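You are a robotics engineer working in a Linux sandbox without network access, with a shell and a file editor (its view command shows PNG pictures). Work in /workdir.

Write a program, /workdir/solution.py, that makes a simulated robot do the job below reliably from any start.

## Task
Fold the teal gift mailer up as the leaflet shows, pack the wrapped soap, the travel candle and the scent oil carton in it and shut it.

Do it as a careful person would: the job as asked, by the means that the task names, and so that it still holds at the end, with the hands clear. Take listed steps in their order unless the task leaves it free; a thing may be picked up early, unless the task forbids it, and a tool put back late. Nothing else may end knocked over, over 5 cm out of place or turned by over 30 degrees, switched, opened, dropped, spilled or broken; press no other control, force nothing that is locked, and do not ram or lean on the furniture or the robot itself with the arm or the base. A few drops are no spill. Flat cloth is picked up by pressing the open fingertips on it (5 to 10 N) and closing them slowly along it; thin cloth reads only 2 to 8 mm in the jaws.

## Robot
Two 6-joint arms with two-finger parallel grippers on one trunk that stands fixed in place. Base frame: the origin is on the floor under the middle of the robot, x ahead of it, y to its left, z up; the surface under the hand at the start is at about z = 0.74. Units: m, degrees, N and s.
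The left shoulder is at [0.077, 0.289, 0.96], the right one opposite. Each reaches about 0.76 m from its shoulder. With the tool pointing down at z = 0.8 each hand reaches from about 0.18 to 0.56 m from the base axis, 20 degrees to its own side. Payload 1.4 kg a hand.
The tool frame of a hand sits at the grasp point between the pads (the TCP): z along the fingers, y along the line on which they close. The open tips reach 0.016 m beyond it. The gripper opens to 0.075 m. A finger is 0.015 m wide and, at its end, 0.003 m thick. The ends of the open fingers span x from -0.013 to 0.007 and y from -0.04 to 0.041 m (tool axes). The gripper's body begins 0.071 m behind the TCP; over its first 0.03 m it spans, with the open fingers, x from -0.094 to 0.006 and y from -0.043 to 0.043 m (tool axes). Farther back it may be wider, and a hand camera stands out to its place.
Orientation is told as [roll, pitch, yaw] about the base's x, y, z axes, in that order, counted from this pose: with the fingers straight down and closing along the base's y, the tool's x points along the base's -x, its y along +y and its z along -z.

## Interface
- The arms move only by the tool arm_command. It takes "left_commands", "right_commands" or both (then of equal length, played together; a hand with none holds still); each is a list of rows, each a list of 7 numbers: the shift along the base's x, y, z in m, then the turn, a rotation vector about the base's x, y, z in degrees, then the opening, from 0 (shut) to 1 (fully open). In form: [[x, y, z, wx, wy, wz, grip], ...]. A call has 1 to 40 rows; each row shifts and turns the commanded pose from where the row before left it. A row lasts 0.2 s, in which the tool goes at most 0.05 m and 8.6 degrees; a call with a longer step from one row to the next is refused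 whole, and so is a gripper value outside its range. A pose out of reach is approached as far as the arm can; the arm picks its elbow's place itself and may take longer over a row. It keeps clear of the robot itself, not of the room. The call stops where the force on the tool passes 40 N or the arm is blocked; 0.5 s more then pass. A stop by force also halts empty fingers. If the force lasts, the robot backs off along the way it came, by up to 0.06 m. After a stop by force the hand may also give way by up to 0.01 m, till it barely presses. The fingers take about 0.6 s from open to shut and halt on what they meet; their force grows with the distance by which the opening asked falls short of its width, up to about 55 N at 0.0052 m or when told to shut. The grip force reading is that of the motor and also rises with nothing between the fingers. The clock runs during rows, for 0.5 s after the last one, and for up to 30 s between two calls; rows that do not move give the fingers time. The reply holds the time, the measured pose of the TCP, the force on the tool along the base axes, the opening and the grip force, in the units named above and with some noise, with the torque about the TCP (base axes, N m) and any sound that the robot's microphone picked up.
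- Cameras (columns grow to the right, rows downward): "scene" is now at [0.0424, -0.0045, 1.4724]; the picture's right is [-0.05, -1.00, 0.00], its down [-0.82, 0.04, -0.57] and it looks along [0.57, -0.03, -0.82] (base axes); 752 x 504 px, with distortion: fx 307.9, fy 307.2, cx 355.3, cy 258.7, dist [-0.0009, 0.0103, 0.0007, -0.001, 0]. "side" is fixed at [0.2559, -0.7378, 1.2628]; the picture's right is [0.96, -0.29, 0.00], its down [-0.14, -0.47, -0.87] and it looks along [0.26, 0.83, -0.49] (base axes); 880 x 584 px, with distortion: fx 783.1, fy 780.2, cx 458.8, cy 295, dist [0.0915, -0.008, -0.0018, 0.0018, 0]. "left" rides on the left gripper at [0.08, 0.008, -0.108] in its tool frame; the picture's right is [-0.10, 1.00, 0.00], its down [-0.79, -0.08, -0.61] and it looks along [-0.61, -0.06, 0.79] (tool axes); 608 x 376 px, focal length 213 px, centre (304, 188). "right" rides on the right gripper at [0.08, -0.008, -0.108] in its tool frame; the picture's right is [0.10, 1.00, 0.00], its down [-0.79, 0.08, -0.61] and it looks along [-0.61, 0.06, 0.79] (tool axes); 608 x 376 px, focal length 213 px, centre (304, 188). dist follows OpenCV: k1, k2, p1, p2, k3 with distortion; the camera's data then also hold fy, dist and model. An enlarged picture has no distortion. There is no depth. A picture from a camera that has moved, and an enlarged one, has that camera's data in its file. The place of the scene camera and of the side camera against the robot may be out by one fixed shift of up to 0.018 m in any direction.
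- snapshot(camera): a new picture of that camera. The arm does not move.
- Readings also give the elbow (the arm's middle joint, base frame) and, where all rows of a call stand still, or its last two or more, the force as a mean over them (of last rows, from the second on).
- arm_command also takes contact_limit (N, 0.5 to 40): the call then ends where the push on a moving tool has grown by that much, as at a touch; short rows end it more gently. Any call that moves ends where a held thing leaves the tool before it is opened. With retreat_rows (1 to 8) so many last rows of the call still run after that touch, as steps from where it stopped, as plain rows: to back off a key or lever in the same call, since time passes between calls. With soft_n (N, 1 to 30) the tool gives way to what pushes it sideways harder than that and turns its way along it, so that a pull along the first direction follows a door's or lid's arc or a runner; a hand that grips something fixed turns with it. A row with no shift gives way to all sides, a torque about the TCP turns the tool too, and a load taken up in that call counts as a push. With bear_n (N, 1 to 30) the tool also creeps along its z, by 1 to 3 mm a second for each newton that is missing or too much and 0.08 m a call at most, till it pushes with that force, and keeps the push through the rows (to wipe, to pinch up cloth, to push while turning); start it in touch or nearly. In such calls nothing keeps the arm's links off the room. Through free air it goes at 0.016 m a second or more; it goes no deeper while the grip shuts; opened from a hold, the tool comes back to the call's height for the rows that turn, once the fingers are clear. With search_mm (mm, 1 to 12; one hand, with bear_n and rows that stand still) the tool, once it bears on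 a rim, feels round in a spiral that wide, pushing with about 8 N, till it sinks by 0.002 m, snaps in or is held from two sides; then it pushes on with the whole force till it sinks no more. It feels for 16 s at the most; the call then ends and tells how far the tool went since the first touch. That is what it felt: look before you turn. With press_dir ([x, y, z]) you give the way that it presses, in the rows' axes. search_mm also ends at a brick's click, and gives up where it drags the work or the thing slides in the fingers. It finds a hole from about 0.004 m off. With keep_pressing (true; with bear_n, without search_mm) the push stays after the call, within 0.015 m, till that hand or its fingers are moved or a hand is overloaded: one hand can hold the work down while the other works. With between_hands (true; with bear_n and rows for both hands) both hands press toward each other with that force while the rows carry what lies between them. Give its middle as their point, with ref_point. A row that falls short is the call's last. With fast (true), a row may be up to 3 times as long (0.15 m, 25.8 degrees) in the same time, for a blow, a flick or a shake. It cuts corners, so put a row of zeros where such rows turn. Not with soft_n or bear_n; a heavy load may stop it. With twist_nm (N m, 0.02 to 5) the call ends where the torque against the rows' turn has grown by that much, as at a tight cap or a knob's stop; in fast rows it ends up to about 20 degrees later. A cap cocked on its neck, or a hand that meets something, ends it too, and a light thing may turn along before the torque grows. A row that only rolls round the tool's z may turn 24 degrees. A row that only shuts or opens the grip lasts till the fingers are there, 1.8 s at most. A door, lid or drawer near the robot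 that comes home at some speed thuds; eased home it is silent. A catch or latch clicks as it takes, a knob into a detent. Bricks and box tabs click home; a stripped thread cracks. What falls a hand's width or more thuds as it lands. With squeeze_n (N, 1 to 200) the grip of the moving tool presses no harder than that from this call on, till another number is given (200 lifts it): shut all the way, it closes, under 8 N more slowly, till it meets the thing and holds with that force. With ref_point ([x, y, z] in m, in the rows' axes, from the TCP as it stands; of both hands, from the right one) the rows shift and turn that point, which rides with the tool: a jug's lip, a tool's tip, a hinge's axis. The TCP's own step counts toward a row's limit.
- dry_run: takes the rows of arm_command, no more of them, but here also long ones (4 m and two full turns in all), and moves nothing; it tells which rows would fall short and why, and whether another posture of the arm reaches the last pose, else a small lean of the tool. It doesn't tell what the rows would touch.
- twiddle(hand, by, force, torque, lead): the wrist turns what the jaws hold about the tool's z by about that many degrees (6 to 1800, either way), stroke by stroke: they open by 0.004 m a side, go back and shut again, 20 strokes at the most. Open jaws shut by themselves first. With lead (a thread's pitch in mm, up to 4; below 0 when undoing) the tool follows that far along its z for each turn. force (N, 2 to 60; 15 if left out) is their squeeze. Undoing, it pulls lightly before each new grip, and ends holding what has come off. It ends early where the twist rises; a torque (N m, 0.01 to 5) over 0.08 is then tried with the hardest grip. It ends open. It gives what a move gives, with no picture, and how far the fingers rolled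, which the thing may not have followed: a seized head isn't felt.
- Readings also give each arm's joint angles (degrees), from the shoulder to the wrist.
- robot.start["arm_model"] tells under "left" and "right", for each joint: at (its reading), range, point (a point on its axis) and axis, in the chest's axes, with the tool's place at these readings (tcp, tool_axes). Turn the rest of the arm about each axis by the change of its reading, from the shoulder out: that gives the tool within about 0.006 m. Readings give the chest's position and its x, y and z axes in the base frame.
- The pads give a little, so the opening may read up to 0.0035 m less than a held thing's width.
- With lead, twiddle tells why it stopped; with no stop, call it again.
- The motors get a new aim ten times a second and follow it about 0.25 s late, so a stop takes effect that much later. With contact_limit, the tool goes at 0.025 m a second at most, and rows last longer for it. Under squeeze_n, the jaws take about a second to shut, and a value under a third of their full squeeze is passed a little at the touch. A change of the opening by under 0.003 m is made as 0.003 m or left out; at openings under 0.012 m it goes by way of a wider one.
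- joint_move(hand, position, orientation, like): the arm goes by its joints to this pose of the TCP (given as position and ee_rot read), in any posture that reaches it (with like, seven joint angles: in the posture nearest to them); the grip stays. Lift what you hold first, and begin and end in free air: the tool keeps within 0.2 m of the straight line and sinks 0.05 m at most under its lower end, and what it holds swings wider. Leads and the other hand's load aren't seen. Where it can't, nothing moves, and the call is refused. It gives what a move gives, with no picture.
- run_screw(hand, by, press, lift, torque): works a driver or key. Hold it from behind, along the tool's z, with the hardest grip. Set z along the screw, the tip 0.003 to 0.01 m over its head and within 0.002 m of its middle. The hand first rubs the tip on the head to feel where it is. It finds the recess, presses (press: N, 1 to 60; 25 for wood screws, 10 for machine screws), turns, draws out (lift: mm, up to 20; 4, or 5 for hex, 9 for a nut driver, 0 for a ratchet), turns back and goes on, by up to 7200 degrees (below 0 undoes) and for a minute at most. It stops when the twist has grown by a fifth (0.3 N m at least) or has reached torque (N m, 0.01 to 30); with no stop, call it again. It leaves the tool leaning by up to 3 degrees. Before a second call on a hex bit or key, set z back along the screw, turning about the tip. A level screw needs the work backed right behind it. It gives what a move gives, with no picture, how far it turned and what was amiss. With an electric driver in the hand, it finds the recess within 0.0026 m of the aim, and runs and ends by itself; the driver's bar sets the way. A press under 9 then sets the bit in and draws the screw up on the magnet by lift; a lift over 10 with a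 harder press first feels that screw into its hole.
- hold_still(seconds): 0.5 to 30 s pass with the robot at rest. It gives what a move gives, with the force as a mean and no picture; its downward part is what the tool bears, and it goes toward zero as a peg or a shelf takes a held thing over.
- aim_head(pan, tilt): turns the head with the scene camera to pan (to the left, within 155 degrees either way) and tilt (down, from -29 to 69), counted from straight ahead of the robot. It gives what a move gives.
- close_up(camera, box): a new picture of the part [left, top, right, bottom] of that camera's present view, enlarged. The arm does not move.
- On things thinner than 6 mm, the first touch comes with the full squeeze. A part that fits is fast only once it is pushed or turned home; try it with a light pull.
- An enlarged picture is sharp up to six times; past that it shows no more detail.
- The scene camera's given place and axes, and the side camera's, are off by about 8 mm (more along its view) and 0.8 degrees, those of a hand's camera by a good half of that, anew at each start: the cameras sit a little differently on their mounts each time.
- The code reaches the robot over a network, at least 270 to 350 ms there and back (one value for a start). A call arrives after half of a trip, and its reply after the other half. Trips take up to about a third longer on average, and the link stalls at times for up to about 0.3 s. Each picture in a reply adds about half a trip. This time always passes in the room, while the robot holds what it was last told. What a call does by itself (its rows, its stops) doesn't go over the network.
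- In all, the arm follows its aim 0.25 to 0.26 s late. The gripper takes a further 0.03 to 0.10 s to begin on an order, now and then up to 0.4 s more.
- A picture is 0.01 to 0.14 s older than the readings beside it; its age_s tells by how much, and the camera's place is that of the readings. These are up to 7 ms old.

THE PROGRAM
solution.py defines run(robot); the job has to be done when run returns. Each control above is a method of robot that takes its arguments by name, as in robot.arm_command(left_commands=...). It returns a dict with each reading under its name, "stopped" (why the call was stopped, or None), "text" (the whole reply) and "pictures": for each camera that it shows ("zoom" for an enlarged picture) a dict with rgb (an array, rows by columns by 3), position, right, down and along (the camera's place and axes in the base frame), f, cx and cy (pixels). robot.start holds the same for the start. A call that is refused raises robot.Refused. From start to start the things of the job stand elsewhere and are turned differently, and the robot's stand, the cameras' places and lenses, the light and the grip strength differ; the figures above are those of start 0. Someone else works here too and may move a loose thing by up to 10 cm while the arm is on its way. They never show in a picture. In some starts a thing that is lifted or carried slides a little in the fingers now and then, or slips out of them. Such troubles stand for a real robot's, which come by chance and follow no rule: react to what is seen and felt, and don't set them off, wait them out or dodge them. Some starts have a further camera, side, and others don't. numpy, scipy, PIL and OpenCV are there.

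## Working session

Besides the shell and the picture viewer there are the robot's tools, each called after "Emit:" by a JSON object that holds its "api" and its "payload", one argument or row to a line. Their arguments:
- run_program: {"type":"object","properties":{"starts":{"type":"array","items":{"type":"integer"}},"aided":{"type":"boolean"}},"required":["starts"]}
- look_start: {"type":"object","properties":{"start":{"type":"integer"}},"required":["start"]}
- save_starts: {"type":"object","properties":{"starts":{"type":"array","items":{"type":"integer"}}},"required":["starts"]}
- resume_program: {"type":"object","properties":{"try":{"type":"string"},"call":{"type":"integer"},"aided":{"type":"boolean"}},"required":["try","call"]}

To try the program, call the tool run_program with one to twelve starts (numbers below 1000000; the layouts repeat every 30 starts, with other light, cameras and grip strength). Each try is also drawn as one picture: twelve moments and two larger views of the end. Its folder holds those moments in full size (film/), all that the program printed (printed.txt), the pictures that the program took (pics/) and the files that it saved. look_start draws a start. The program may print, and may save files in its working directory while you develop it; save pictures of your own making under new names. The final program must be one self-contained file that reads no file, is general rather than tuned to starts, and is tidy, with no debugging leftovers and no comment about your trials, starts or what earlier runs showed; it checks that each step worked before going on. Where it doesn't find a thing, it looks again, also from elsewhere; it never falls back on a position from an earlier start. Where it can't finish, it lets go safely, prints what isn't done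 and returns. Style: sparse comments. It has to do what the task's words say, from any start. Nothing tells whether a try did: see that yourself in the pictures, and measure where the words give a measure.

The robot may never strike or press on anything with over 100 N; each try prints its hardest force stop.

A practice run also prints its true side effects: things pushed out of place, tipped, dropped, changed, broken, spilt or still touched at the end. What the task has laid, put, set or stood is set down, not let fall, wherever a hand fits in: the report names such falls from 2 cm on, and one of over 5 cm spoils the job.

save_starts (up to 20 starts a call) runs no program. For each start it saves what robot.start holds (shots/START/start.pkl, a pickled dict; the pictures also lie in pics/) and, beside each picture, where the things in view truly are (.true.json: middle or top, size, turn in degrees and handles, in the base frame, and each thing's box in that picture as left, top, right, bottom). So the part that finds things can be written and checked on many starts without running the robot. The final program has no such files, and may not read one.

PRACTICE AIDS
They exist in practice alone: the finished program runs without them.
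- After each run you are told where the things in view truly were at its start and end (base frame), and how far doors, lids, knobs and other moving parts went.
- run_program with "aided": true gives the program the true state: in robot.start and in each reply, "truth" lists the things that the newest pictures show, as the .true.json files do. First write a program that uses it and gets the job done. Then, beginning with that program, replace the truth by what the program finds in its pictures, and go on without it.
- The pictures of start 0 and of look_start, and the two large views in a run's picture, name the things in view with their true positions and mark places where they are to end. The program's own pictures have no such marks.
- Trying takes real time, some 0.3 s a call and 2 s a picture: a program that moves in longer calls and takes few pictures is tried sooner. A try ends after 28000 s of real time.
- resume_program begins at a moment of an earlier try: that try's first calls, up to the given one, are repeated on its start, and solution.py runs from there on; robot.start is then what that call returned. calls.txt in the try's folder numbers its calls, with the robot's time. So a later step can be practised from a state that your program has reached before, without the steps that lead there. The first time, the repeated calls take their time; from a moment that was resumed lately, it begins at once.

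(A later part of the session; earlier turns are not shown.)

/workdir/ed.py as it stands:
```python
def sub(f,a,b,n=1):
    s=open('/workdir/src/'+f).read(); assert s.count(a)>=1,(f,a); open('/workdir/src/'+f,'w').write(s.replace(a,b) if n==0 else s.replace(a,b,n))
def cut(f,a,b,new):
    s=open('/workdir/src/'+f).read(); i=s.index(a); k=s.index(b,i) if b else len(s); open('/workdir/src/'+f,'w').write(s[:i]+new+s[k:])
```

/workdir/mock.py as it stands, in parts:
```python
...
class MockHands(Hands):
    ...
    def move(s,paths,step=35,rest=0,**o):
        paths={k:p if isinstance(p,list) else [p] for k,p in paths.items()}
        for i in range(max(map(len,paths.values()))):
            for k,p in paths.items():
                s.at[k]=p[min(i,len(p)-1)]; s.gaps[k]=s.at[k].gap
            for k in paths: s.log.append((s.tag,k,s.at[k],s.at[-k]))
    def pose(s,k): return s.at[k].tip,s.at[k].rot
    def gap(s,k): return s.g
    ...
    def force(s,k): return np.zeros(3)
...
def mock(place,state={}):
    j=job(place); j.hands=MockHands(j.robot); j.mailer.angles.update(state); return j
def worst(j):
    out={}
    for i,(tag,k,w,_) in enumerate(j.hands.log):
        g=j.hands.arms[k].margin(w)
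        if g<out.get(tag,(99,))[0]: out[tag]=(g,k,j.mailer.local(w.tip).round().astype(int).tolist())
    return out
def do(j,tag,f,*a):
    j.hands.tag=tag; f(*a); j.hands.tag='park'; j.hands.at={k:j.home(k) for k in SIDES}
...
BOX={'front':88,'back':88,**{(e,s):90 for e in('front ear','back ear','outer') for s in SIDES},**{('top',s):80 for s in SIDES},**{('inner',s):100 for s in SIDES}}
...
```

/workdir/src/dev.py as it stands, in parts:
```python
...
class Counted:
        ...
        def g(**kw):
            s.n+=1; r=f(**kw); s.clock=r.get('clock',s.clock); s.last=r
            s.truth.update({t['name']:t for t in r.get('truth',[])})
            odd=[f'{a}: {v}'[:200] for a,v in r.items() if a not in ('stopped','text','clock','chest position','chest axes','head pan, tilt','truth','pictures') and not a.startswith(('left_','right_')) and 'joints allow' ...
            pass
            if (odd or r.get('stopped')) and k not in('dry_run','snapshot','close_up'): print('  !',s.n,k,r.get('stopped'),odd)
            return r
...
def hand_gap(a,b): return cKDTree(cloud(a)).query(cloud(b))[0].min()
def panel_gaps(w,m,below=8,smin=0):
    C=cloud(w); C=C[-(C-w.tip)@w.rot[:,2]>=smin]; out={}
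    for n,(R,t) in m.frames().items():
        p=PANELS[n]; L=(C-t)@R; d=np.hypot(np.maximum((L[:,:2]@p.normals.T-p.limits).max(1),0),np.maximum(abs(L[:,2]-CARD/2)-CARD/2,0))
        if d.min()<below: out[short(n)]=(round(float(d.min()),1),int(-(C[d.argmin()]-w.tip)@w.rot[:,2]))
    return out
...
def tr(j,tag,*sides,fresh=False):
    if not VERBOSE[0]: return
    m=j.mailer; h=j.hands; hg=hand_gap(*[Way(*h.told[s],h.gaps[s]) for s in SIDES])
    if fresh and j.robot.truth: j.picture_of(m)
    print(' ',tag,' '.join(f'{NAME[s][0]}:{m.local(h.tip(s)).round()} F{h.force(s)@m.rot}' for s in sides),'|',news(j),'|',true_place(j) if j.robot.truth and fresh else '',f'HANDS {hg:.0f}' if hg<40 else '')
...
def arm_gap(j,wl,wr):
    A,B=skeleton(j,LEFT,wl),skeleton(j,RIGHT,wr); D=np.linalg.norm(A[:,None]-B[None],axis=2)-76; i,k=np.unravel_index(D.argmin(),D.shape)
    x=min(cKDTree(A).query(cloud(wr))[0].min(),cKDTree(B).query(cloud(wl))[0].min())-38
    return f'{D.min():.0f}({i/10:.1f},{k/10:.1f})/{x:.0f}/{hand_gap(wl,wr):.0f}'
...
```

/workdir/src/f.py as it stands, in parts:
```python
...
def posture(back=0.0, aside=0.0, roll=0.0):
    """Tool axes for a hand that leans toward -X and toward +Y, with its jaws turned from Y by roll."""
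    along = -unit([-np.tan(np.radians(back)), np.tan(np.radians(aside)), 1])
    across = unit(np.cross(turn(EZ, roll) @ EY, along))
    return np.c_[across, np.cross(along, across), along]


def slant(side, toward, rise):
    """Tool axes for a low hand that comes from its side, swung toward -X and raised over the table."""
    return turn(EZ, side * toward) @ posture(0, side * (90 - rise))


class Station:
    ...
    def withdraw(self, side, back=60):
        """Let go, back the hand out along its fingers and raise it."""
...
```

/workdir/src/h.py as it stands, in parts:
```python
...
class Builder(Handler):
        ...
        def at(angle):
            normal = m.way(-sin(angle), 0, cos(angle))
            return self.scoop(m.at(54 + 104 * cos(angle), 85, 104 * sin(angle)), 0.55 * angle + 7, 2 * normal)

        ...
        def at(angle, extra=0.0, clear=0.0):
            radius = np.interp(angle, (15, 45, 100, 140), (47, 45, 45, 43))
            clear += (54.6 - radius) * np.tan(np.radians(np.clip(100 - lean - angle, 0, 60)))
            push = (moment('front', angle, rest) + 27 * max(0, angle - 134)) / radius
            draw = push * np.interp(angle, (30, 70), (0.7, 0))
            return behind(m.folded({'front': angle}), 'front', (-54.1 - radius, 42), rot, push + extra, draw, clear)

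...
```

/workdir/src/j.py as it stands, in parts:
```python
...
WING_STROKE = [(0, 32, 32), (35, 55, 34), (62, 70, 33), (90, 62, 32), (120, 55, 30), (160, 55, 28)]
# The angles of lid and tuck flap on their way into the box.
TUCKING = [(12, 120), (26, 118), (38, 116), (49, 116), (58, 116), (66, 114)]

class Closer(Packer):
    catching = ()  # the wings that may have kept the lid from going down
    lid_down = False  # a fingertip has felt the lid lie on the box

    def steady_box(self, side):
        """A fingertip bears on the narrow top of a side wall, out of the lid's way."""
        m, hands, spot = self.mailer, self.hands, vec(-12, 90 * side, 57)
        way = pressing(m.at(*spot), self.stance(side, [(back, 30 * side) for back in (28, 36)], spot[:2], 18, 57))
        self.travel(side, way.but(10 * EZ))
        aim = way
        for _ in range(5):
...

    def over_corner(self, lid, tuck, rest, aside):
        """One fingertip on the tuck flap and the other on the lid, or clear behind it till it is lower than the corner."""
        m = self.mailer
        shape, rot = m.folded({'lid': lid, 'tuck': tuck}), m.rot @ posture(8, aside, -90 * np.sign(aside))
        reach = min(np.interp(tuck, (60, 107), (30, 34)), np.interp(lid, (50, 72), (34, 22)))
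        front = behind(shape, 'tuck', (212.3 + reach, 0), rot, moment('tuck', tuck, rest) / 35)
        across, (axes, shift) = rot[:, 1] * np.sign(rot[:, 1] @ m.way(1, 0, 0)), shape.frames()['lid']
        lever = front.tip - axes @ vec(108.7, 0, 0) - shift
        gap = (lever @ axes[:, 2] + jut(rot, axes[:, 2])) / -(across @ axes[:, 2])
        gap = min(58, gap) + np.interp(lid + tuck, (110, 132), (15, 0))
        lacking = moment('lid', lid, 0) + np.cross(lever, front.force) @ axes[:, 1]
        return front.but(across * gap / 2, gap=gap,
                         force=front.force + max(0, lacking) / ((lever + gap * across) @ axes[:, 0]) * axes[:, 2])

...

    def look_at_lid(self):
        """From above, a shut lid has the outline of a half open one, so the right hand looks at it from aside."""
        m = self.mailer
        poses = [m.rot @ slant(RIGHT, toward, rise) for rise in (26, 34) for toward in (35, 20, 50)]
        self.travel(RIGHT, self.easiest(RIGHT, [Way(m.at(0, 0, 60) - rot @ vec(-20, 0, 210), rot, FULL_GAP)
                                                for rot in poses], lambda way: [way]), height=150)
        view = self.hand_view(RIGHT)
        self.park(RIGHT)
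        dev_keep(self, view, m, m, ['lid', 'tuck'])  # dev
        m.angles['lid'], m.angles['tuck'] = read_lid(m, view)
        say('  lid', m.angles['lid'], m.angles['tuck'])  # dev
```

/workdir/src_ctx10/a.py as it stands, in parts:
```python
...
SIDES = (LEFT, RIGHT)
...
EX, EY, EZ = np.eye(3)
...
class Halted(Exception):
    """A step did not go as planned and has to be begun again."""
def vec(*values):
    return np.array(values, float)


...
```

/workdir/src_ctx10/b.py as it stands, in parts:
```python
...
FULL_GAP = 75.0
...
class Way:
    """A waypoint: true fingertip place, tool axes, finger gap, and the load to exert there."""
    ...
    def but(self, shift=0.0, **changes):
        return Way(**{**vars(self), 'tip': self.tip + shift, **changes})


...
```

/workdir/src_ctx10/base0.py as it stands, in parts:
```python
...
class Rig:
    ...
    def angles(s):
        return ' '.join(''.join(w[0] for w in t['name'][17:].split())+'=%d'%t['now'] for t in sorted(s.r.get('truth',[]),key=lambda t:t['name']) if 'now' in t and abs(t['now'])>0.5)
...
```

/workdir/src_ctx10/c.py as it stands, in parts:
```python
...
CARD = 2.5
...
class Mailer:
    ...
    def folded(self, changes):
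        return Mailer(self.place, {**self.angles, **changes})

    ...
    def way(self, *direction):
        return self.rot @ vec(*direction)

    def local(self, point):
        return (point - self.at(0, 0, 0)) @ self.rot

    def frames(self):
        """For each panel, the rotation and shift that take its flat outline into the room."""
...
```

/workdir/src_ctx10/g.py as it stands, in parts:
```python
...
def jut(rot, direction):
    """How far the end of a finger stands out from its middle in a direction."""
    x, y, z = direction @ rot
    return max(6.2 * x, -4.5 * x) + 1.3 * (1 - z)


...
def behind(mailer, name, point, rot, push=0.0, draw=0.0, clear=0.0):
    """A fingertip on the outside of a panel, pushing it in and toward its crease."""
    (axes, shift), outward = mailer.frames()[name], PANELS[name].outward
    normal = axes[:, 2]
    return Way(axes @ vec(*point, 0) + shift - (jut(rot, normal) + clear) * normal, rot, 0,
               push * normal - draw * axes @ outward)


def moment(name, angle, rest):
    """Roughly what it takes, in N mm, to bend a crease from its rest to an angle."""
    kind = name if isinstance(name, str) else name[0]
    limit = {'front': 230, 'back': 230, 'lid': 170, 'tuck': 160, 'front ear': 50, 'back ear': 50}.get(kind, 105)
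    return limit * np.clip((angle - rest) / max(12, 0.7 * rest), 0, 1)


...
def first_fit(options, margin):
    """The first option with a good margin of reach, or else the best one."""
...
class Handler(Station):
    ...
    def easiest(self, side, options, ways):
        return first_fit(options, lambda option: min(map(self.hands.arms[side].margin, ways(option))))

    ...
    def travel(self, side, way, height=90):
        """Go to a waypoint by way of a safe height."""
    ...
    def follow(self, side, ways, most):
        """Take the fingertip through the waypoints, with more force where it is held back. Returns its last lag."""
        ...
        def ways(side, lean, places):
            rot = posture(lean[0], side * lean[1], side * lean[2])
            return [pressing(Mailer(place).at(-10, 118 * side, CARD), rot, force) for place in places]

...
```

```bash
cd /workdir
python3 - <<'E'
from ed import *
cut('j.py',"# The angles of lid and tuck flap","\n\nclass Closer","")
cut('j.py',"    def over_corner(self","    def look_at_lid(self",'''    def upright(self, leans, ways):
        """The hand, and its axes with the jaws along X, that get through ways(side, axes) most easily."""
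        options = [(side, self.mailer.rot @ posture(back, 36 * side, -90 * side)) for back in leans for side in SIDES]
        return first_fit(options, lambda option: min(map(self.hands.arms[option[0]].margin, ways(*option))))

    def crease_corner(self):
        """Bend the tuck flap far over between the open jaws, while a finger before one wing holds the lid back."""
        m, hands = self.mailer, self.hands
        axes, shift = m.folded({'lid': m.angles['lid'] - 3}).frames()['lid']

        def fork(rot, height, gap, ahead=8.0, down=0.0):
            return Way(axes @ vec(212.3, 0, CARD / 2) + shift + m.way(-ahead, 0, height), rot, gap, -down * EZ)

        side, rot = self.upright((0, 7, 14), lambda _, rot: [fork(rot, 55, 40), fork(rot, -22, 40, down=8)])
        stop = Way(axes @ vec(162, -62 * side, 51) + shift, m.rot @ slant(-side, 45, 30))
        clear = stop.but(m.way(-20, 0, 0))
        self.travel(-side, clear.but(-60 * stop.rot[:, 2]), height=130)
        hands.move({-side: [clear, stop.but(force=m.way(1, 0, 0))]}, step=12)
        tr(self, 'stop', -side, fresh=True)  # dev
        self.travel(side, fork(rot, 55, 40), height=225)
        self.follow(side, [fork(rot, 12, 40, down=3), fork(rot, -22, 40, down=6)], 5)
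        hands.move({side: [fork(rot, -22, gap, down=4) for gap in (32, 23)]}, rest=2)
        tr(self, f'corner {hands.gap(side):.0f}', side, -side, fresh=True)  # dev
        hands.move({side: [fork(rot, -20, gap, ahead) for gap, ahead in ((45, 12), (FULL_GAP, 20), (FULL_GAP, 22))]
                    + [fork(rot, 60, FULL_GAP, 22)]}, step=15)
        hands.move({-side: [clear, clear.but(-70 * stop.rot[:, 2])]}, step=20)
        m.angles['tuck'] = 80

    def on_lid(self, side, rot, lid, force=0.0, clear=0.0):
        return behind(self.mailer.folded({'lid': lid}), 'lid', (191, 56 * side), rot, force, 0, clear)

    def felt_lid(self, side):
        """The lid's angle, by the fingertip that lies on it."""
        tip, rot = self.hands.pose(side)
        x, _, z = self.mailer.local(tip - 1.3 * jut(rot, -EZ) * EZ) - vec(56, 0, 56)
        return np.degrees(np.arctan2(-x, z))

    def before_tuck(self, side, rot, lid, tuck, rest, clear=0.0):
        reach = np.interp(lid, (54, 72), (35, 19))
        return behind(self.mailer.folded({'lid': lid, 'tuck': tuck}), 'tuck', (212.3 + reach, 42 * side), rot,
                      moment('tuck', tuck, rest) / 34, 0, clear)

    def press_home(self, side, rot):
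        self.hands.move({side: [self.on_lid(side, rot, 91, force) for force in (6, 10, 14)]}, step=8, rest=1)
        tr(self, f'pressed {self.felt_lid(side):.1f}', side, fresh=True)  # dev
        self.lid_down = self.felt_lid(side) > 86
        self.withdraw(side)
        self.mailer.angles.update(lid=90, tuck=88)

    def tuck_in(self):
        """One hand brings the lid down. The other steadies the box, and then guides the tuck flap past the front wall."""
        m, hands, first, rest = self.mailer, self.hands, self.mailer.angles['lid'], self.mailer.angles['tuck']
        side, rot = self.upright((-5, 3, 10), lambda s, rot: [self.on_lid(s, rot, first, 0, 20), self.on_lid(s, rot, 91, 14)])
        guide = self.easiest(-side, [m.rot @ posture(back, -36 * side, 90 * side) for back in (24, 18, 12)], lambda rot: [
            self.before_tuck(-side, rot, 50, rest, rest, 15), self.before_tuck(-side, rot, 66, 114, rest)])
        if first < 40:
            self.steady_box(-side)
        self.travel(side, self.on_lid(side, rot, first, 0, 16), height=225)
        if self.follow(side, [self.on_lid(side, rot, lid, 2.5) for lid in np.arange(50, min(first, 45), -13)[::-1]], 3) > 16:
            self.catching = SIDES
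            raise Halted('the lid does not go down')
        if first < 40:
            self.withdraw(-side)
        lid = self.felt_lid(side)
        tr(self, f'half {lid:.0f}', side, fresh=True)  # dev
        start = self.before_tuck(-side, guide, lid, rest, rest, 12)
        self.travel(-side, start.but(-40 * guide[:, 2]), height=130)
        hands.move({-side: start}, step=15)
        self.follow(-side, [self.before_tuck(-side, guide, lid, tuck, rest) for tuck in np.arange(116, rest + 8, -20)[::-1]], 2)
        tr(self, 'guided', side, -side, fresh=True)  # dev
        for lid in (59, 68):
            hands.move({side: self.on_lid(side, rot, lid, 3.5), -side: self.before_tuck(-side, guide, lid, 116, rest)}, step=5, rest=1)
            tr(self, f'in {self.felt_lid(side):.0f}', side, -side, fresh=True)  # dev
        self.follow(side, [self.on_lid(side, rot, 72, 4)], 3)
        free = self.before_tuck(-side, guide, 72, 100, 100, 12)
        hands.move({-side: [free, free.but(-70 * guide[:, 2])]}, step=12)
        tr(self, f'let go {self.felt_lid(side):.0f}', side, -side, fresh=True)  # dev
        self.press_home(side, rot)

    def press_lid(self):
        side, rot = self.upright((3, 10), lambda s, rot: [self.on_lid(s, rot, 91, 14)])
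        self.travel(side, self.on_lid(side, rot, self.mailer.angles['lid'] - 15), height=130)
        self.press_home(side, rot)

''')
E
cat > t22.py <<'E'
from mock import *
import off
for p in ((400,56,1),(410,85,0),(428,183,1),(440,60,0),(395,120,8)):
    j=mock(p,{**BOX,('wing',1):96,('wing',-1):96,'tuck':56,'lid':-5}); m=j.mailer; do(j,'cr',j.crease_corner); do(j,'in',j.tuck_in); do(j,'pr',j.press_lid); g={}
    for tag,k,w,o in j.hands.log:
        wl,wr=(w,o) if k==1 else (o,w); d=hand_gap(wl,wr)
        if d<g.get(tag,(999,))[0]: g[tag]=(round(d),arm_gap(j,wl,wr),j.mailer.local(wl.tip).round(),j.mailer.local(wr.tip).round())
    print(p,{k:(round(v[0]),*v[1:]) for k,v in worst(j).items()},g['cr'][:2],g['in'])
j=mock((410,85,0),{**BOX,('wing',1):96,('wing',-1):96,'tuck':56,'lid':-8}); m=j.mailer
rot=m.rot@posture(-5,36,-90); guide=m.rot@posture(24,-36,90)
for lid,t in [(-5,80),(20,80),(50,80),(50,116),(59,116),(68,116),(72,106),(91,88)]:
    w=j.on_lid(1,rot,lid); v=j.before_tuck(-1,guide,min(72,max(50,lid)),t,80); j.hands.at[1]=w; mm=m.folded({'lid':lid,'tuck':t})
    print(lid,t,m.local(w.tip),round(j.felt_lid(1)),panel_gaps(w,mm,8,6),m.local(v.tip),v.force@m.rot,panel_gaps(v,mm,12,6))
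E
python3 t22.py
```

```text
(400, 56, 1) {'cr': (10, 1, [-143, 387, 225]), 'in': (4, 1, [85, 56, 225]), 'pr': (21, 1, [-143, 407, 180])} (55, '163(4.9,3.0)/116/55') (37, '108(1.0,3.0)/72/37', array([-20.,  56.,  89.]), array([-40., -42.,  75.]))
(410, 85, 0) {'cr': (10, 1, [-160, 355, 225]), 'in': (-1, 1, [85, 56, 225]), 'pr': (21, 1, [-160, 375, 180])} (55, '161(4.9,3.0)/115/55') (37, '105(1.0,3.0)/72/37', array([-20.,  56.,  89.]), array([-40., -42.,  75.]))
(428, 183, 1) {'cr': (5, 1, [66, 0, 225]), 'in': (-6, 1, [85, 56, 225]), 'pr': (19, 1, [-29, 91, 111])} (55, '159(4.9,3.0)/111/55') (37, '106(4.9,3.0)/72/37', array([-20.,  56.,  89.]), array([-40., -42.,  75.]))
(440, 60, 0) {'cr': (7, 1, [66, 0, 225]), 'in': (-5, 1, [85, 56, 225]), 'pr': (21, 1, [-190, 400, 180])} (55, '163(4.9,3.0)/116/55') (37, '109(1.0,3.0)/72/37', array([-20.,  56.,  89.]), array([-40., -42.,  75.]))
(395, 120, 8) {'cr': (10, 1, [-99, 337, 225]), 'in': (9, 1, [85, 56, 225]), 'pr': (21, 1, [-96, 357, 180])} (55, '163(4.9,3.0)/116/55') (37, '109(1.0,3.0)/72/37', array([-20.,  56.,  89.]), array([-40., -42.,  75.]))
-5 80 [ 68.9  56.  137.1] -10 {'lid': (0.0, 6), 'tuck': (0.0, 14), 'Lwi': (2.0, 27)} [-51.3 -42.  107. ] [0. 0. 0.] {}
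20 80 [ 33.7  56.  135.1] 17 {'lid': (0.0, 6), 'tuck': (3.6, 30), 'Lwi': (3.3, 27)} [-51.3 -42.  107. ] [0. 0. 0.] {}
50 80 [ -2.2  56.  114.2] 48 {'lid': (1.1, 6)} [-51.3 -42.  107. ] [0. 0. 0.] {'tuck': (2.6, 6)}
50 116 [ -2.2  56.  114.2] 48 {'lid': (1.1, 6)} [-33.4 -42.   92.3] [ 2.9  0.  -0.8] {'tuck': (0.6, 6)}
59 116 [-10.5  56.  104.6] 57 {'lid': (1.6, 6)} [-37.  -42.   82.2] [ 3.   0.  -0.4] {'lid': (5.8, 18), 'tuck': (0.1, 6)}
68 116 [-17.2  56.   93.8] 66 {'lid': (2.2, 6)} [-40.1 -42.   75.3] [3.  0.  0.1] {'lid': (0.9, 15), 'tuck': (0.0, 6), 'Rwi': (10.1, 45)}
72 106 [-19.6  56.   88.6] 70 {'lid': (2.5, 6)} [-45.  -42.   72.5] [ 2.2  0.  -0.2] {'lid': (2.4, 11), 'tuck': (0.0, 6), 'Rwi': (12.0, 45)}
91 88 [-26.2  56.   62.4] 89 {'lid': (3.3, 6)} [-51.4 -42.   74.8] [ 0.6  0.  -0.3] {}
```

```bash
cd /workdir && cat src/j.py && cat src/k.py && wc -l src/*.py
```

```text
# ---------------------------------------------------------------- shutting

# How the hand stands (swing toward the robot, rise over the table) at each angle of a wing.
WING_STROKE = [(0, 32, 32), (35, 55, 34), (62, 70, 33), (90, 62, 32), (120, 55, 30), (160, 55, 28)]


class Closer(Packer):
    catching = ()  # the wings that may have kept the lid from going down
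    lid_down = False  # a fingertip has felt the lid lie on the box

    def steady_box(self, side):
        """A fingertip bears on the narrow top of a side wall, out of the lid's way."""
        m, hands, spot = self.mailer, self.hands, vec(-12, 90 * side, 57)
        way = pressing(m.at(*spot), self.stance(side, [(back, 30 * side) for back in (28, 36)], spot[:2], 18, 57))
        self.travel(side, way.but(10 * EZ))
        aim = way
        for _ in range(5):
            hands.move({side: [aim.but(6 * EZ), aim.but(-3 * EZ)]}, step=6, rest=1)
            off = (hands.tip(side) - way.tip) @ m.way(0, 1, 0)
            tr(self, f'landed {off:.1f}', side)  # dev
            if abs(off) < 2:
                break
            aim = aim.but(m.way(0, -0.8 * off, 0))
        hands.move({side: [aim.but(force=-force * EZ) for force in (6, 11, 16)]}, rest=1)
        tr(self, 'bearing', side)  # dev
        if hands.tip(side)[2] < way.tip[2] - 7:
            raise Halted('the finger is not on the wall')

    def at_wing(self, side, angle, rest, clear=0.0):
        """A finger behind a wing: at first its side takes the wing's edge, later its tip pushes on."""
        name, (angles, *leans) = ('wing', side), np.array(WING_STROKE).T
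        toward, rise = (np.interp(angle, angles, lean) for lean in leans)
        m, overlap = self.mailer, np.interp(angle, (0, 70, 120, 160), (11, 8, 9, 12))
        shape = m.folded({name: angle, 'lid': m.angles['lid'] + np.interp(angle, (0, 70, 100, 160), (0, 2, 0, -8))})
        return behind(shape, name, (160, (128.3 - overlap) * side), m.rot @ slant(side, toward, rise),
                      moment(name, angle, rest) / np.interp(angle, (50, 75, 130), (48, 35, 45)), 0,
                      clear + overlap * np.tan(np.radians(max(0, toward - angle))))

    def fold_wing(self, side, peak=178):
        m, rest = self.mailer, self.mailer.angles['wing', side]
        self.steady_box(-side)
        start = self.at_wing(side, rest - 8, rest, clear=10)
        self.travel(side, start.but(m.way(0, 55 * side, 25)), height=130)
        self.hands.move({side: start}, step=20)
        if self.follow(side, [self.at_wing(side, a, rest) for a in np.arange(peak, rest + 5, -20)[::-1]], 2.5) > 16:
            raise Halted('the wing does not go round')
        tr(self, 'peak', side, -side, fresh=True)  # dev
        ways = [self.at_wing(side, angle, 100, clear) for angle, clear in ((150, 0), (125, 0), (100, 3), (80, 10))]
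        self.hands.move({side: ways + [ways[-1].but(m.way(-20, 70 * side, 30))]}, step=10)
        self.withdraw(-side)
        m.angles['wing', side], self.catching = 97, [s for s in self.catching if s != side]

    def best_hand(self, asides, ways):
        """The hand, and its lean to its own side, that get through ways(lean) most easily."""
        return max(((side, side * aside) for side in SIDES for aside in asides),
                   key=lambda option: min(*map(self.hands.arms[option[0]].margin, ways(option[1])), 20 - abs(option[1]) / 6))

    def on_tuck(self, lid, angle, aside, gap=0.0, push=0.0):
        """Jaws astride the tuck flap, come from its free edge."""
        m, side = self.mailer, np.sign(aside)
        axes, shift = m.folded({'lid': lid, 'tuck': angle}).frames()['tuck']
        rot = axes @ turn(EY, 90) @ posture(0, aside, -90 * side)
        return Way(axes @ vec(226.3, 25 * side, CARD / 2) + shift, rot, gap,
                   m.way((push + moment('lid', -lid, 0)) / 104, 0, 0), m.way(0, -push, 0))

    def fold_tuck(self, peak=112, back=-28):
        """Crease the tuck flap, bending the lid back as far as the wrist needs it."""
        m, hands, lid, rest = self.mailer, self.hands, self.mailer.angles['lid'], self.mailer.angles['tuck']
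        side, aside = self.best_hand((30, 42, 54), lambda a: [self.on_tuck(lid, rest, a), self.on_tuck(back, peak, a, push=160)])
        after = max(rest, rest_after(peak))
        self.steady_box(-side)
        around = self.on_tuck(lid, rest, aside, gap=60)
        self.travel(side, around.but(m.way(0, 85 * side, 5)), height=150)
        hands.move({side: around}, step=15)
        hands.move({side: self.on_tuck(lid, rest, aside)}, squeeze_n=30, rest=5)
        tr(self, f'astride {hands.gap(side):.1f}', side, -side, fresh=True)  # dev
        if not 1 < hands.gap(side) < 6:
            raise Halted('the tuck flap is not in the jaws')
        for b, a in np.linspace((lid, rest), (back, peak), 6)[1:]:
            hands.move({side: self.on_tuck(b, a, aside, push=moment('tuck', a, rest))}, step=12)
        tr(self, f'tuck {hands.gap(side):.1f}', side, fresh=True)  # dev
        hands.move({side: [self.on_tuck(b, a, aside, push=moment('tuck', a, after))
                           for b, a in np.linspace((back, peak), (-14, after), 4)]}, step=12)
        around = self.on_tuck(-14, after, aside, gap=40)
        hands.move({side: [around] * 3 + [around.but(m.way(0, 100 * side, 5))]}, step=15, squeeze_n=200)
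        self.withdraw(-side)
        m.angles.update(lid=-10, tuck=after)

    def upright(self, leans, ways):
        """The hand, and its axes with the jaws along X, that get through ways(side, axes) most easily."""
        options = [(side, self.mailer.rot @ posture(back, 36 * side, -90 * side)) for back in leans for side in SIDES]
        return first_fit(options, lambda option: min(map(self.hands.arms[option[0]].margin, ways(*option))))

    def crease_corner(self):
        """Bend the tuck flap far over between the open jaws, while a finger before one wing holds the lid back."""
        m, hands = self.mailer, self.hands
        axes, shift = m.folded({'lid': m.angles['lid'] - 3}).frames()['lid']

        def fork(rot, height, gap, ahead=8.0, down=0.0):
            return Way(axes @ vec(212.3, 0, CARD / 2) + shift + m.way(-ahead, 0, height), rot, gap, -down * EZ)

        side, rot = self.upright((0, 7, 14), lambda _, rot: [fork(rot, 55, 40), fork(rot, -22, 40, down=8)])
        stop = Way(axes @ vec(162, -62 * side, 51) + shift, m.rot @ slant(-side, 45, 30))
        clear = stop.but(m.way(-20, 0, 0))
        self.travel(-side, clear.but(-60 * stop.rot[:, 2]), height=130)
        hands.move({-side: [clear, stop.but(force=m.way(1, 0, 0))]}, step=12)
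        tr(self, 'stop', -side, fresh=True)  # dev
        self.travel(side, fork(rot, 55, 40), height=225)
        self.follow(side, [fork(rot, 12, 40, down=3), fork(rot, -22, 40, down=6)], 5)
        hands.move({side: [fork(rot, -22, gap, down=4) for gap in (32, 23)]}, rest=2)
        tr(self, f'corner {hands.gap(side):.0f}', side, -side, fresh=True)  # dev
        hands.move({side: [fork(rot, -20, gap, ahead) for gap, ahead in ((45, 12), (FULL_GAP, 20), (FULL_GAP, 22))]
                    + [fork(rot, 60, FULL_GAP, 22)]}, step=15)
        hands.move({-side: [clear, clear.but(-70 * stop.rot[:, 2])]}, step=20)
        m.angles['tuck'] = 80

    def on_lid(self, side, rot, lid, force=0.0, clear=0.0):
        return behind(self.mailer.folded({'lid': lid}), 'lid', (191, 56 * side), rot, force, 0, clear)

    def felt_lid(self, side):
        """The lid's angle, by the fingertip that lies on it."""
        tip, rot = self.hands.pose(side)
        x, _, z = self.mailer.local(tip - 1.3 * jut(rot, -EZ) * EZ) - vec(56, 0, 56)
        return np.degrees(np.arctan2(-x, z))

    def before_tuck(self, side, rot, lid, tuck, rest, clear=0.0):
        reach = np.interp(lid, (54, 72), (35, 19))
        return behind(self.mailer.folded({'lid': lid, 'tuck': tuck}), 'tuck', (212.3 + reach, 42 * side), rot,
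                      moment('tuck', tuck, rest) / 34, 0, clear)

    def press_home(self, side, rot):
        self.hands.move({side: [self.on_lid(side, rot, 91, force) for force in (6, 10, 14)]}, step=8, rest=1)
        tr(self, f'pressed {self.felt_lid(side):.1f}', side, fresh=True)  # dev
        self.lid_down = self.felt_lid(side) > 86
        self.withdraw(side)
        self.mailer.angles.update(lid=90, tuck=88)

    def tuck_in(self):
        """One hand brings the lid down. The other steadies the box, and then guides the tuck flap past the front wall."""
        m, hands, first, rest = self.mailer, self.hands, self.mailer.angles['lid'], self.mailer.angles['tuck']
        side, rot = self.upright((-5, 3, 10), lambda s, rot: [self.on_lid(s, rot, first, 0, 20), self.on_lid(s, rot, 91, 14)])
        guide = self.easiest(-side, [m.rot @ posture(back, -36 * side, 90 * side) for back in (24, 18, 12)], lambda rot: [
            self.before_tuck(-side, rot, 50, rest, rest, 15), self.before_tuck(-side, rot, 66, 114, rest)])
        if first < 40:
            self.steady_box(-side)
        self.travel(side, self.on_lid(side, rot, first, 0, 16), height=225)
        if self.follow(side, [self.on_lid(side, rot, lid, 2.5) for lid in np.arange(50, min(first, 45), -13)[::-1]], 3) > 16:
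            self.catching = SIDES
            raise Halted('the lid does not go down')
        if first < 40:
            self.withdraw(-side)
        lid = self.felt_lid(side)
        tr(self, f'half {lid:.0f}', side, fresh=True)  # dev
        start = self.before_tuck(-side, guide, lid, rest, rest, 12)
        self.travel(-side, start.but(-40 * guide[:, 2]), height=130)
        hands.move({-side: start}, step=15)
        self.follow(-side, [self.before_tuck(-side, guide, lid, tuck, rest) for tuck in np.arange(116, rest + 8, -20)[::-1]], 2)
        tr(self, 'guided', side, -side, fresh=True)  # dev
        for lid in (59, 68):
            hands.move({side: self.on_lid(side, rot, lid, 3.5), -side: self.before_tuck(-side, guide, lid, 116, rest)}, step=5, rest=1)
            tr(self, f'in {self.felt_lid(side):.0f}', side, -side, fresh=True)  # dev
        self.follow(side, [self.on_lid(side, rot, 72, 4)], 3)
        free = self.before_tuck(-side, guide, 72, 100, 100, 12)
        hands.move({-side: [free, free.but(-70 * guide[:, 2])]}, step=12)
        tr(self, f'let go {self.felt_lid(side):.0f}', side, -side, fresh=True)  # dev
        self.press_home(side, rot)

    def press_lid(self):
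        side, rot = self.upright((3, 10), lambda s, rot: [self.on_lid(s, rot, 91, 14)])
        self.travel(side, self.on_lid(side, rot, self.mailer.angles['lid'] - 15), height=130)
        self.press_home(side, rot)

    def look_at_lid(self):
        """From above, a shut lid has the outline of a half open one, so the right hand looks at it from aside."""
        m = self.mailer
        poses = [m.rot @ slant(RIGHT, toward, rise) for rise in (26, 34) for toward in (35, 20, 50)]
        self.travel(RIGHT, self.easiest(RIGHT, [Way(m.at(0, 0, 60) - rot @ vec(-20, 0, 210), rot, FULL_GAP)
                                                for rot in poses], lambda way: [way]), height=150)
        view = self.hand_view(RIGHT)
        self.park(RIGHT)
        dev_keep(self, view, m, m, ['lid', 'tuck'])  # dev
        m.angles['lid'], m.angles['tuck'] = read_lid(m, view)
        say('  lid', m.angles['lid'], m.angles['tuck'])  # dev

# ---------------------------------------------------------------- the job

# Places that suit the arms: y, then x and heading.
FOLDING_PLACES = [(90, 413, 5), (150, 415, 7), (200, 408, 11), (240, 397, 14), (280, 388, 18)]
LAST_WALL_PLACES = [(90, 424, 2), (200, 424, 5)]
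PACKING_PLACES = [(40, 415, 0), (200, 420, 4)]


class Job(Closer):
    def folding_steps(self):
        m, angles = self.mailer, self.mailer.angles
        for side in (RIGHT, LEFT):
            if self.tabs[side] == 1:
                yield 2, None, self.seat_side, side
        if all(self.tabs.values()):
            return
        places = LAST_WALL_PLACES if self.tabs[RIGHT] else FOLDING_PLACES
        if self.route(places, 16):
            yield 4, None, self.slide, places, 16
        for side in SIDES:
            if not self.tabs[side] and m.rolled(side) < (6 if side in self.pried else 22):
                yield 6, 'a side wall does not come up', self.pry_side, side
        if angles['front'] < (17 if angles['back'] < 25 else 13):
            yield 5, 'the front wall does not come up', self.pry_front
        if angles['back'] < 25:
            yield 4, 'the back wall does not come up', self.raise_back
        for name, fold in (('front', self.fold_front), ('back', self.fold_back)):
            if angles[name] < 68:
                yield 4, f'the {name} wall does not stay up', fold
        for side in (RIGHT, LEFT):
            if self.tabs[side]:
                continue
            if m.rolled(side) > 250:
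                yield 3, 'a side wall does not lock', self.seat_side, side
            least = min(angles['front ear', side], angles['back ear', side])
            if least < 82 and angles['outer', side] < 20:
                yield (2, None, self.fold_ears, side) if least > 70 else (5, 'an ear does not stay in', self.fold_ears, side)
            if min(angles['front'], angles['back']) < 81 and side == RIGHT:
                yield 2, None, self.square_walls
            yield 5, 'a side wall does not lock', self.roll_side, side

    def packing_steps(self):
        if self.route(PACKING_PLACES, 45):
            yield 2, None, self.slide, PACKING_PLACES, 45
        self.find_goods()
        shoulder = self.hands.arms[RIGHT].points[0]
        for good in sorted(self.goods, key=lambda g: (not g.round, np.linalg.norm(g.foot - shoulder))):
            if not self.packed(good):
                yield 7, f'the {good.name} is not in the box', self.pack, good

    def closing_steps(self):
        angles = self.mailer.angles
        if angles['lid'] > 20:
            self.look_at_lid()
        if angles['lid'] < 28:
            if angles['lid'] < 12 and self.route(PACKING_PLACES, 45, slack=5):
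                yield 3, None, self.slide, PACKING_PLACES, 45
            if angles['tuck'] < 44:
                yield 3, None, self.fold_tuck
            for side in (RIGHT, LEFT):
                if angles['wing', side] < 86 or side in self.catching:
                    yield 5, 'a wing does not stay in' if angles['wing', side] < 75 else None, self.fold_wing, side
            if angles['tuck'] < 70:
                yield 4, None, self.crease_corner
        if angles['lid'] < 68:
            yield 5, 'the lid does not shut', self.tuck_in
        if angles['lid'] < 80 or not self.lid_down:
            yield 3, 'the lid does not stay shut', self.press_lid

    def slide(self, ideal, room):
        route = self.route(ideal, room)
        say('   route', route[0], route[-1], len(route))  # dev
        if self.mailer.rolled(RIGHT) > 250:
            self.slide_box(route)
        else:
            self.slide_blank(route)

    def work(self, steps):
        """Do the first step that is wanted and has tries left, look, and go on till none is wanted.
        A step is its number of tries, what is wrong if they fail (None if it can be left), and what to call."""
        tries = Counter()
        for _ in range(80):
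            before, self.untouched = self.mailer.folded({}), True
            try:
                for most, fault, action, *args in steps():
                    key = action.__name__, repr(args)
                    if tries[key] < most:
                        break
                    if fault:
                        raise GiveUp(fault)
                else:
                    return
                tries[key] += 1
                dev_step(self, key, tries[key])  # dev
                action(*args)
                self.park(*SIDES)
            except Halted as why:
                say('   HALTED', why)  # dev
                self.get_clear()
            self.look(before)
        raise GiveUp('the work does not get on')


def run(robot):
    robot = Counted(robot)  # dev
    job = Job(robot)
    left = [('folded', job.folding_steps), ('packed', job.packing_steps), ('shut', job.closing_steps)]
    try:
        job.calibrate()
        job.look(job.mailer)
        while left:
            job.work(left[0][1])
            left.pop(0)
        print('The mailer is folded, packed and shut.')
    except (GiveUp, robot.Refused) as why:
        job.get_clear()
        print(f"Not done: the mailer is not {', not '.join(name for name, _ in left)} ({why}).")
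    dev_end(job)  # dev
    66 src/a.py
   234 src/b.py
    77 src/base0.py
   124 src/c.py
   268 src/d.py
   137 src/dev.py
    70 src/e.py
   188 src/f.py
   208 src/g.py
   302 src/h.py
   225 src/i.py
   184 src/j.py
   118 src/k.py
    46 src/kin0.py
  2247 total
```

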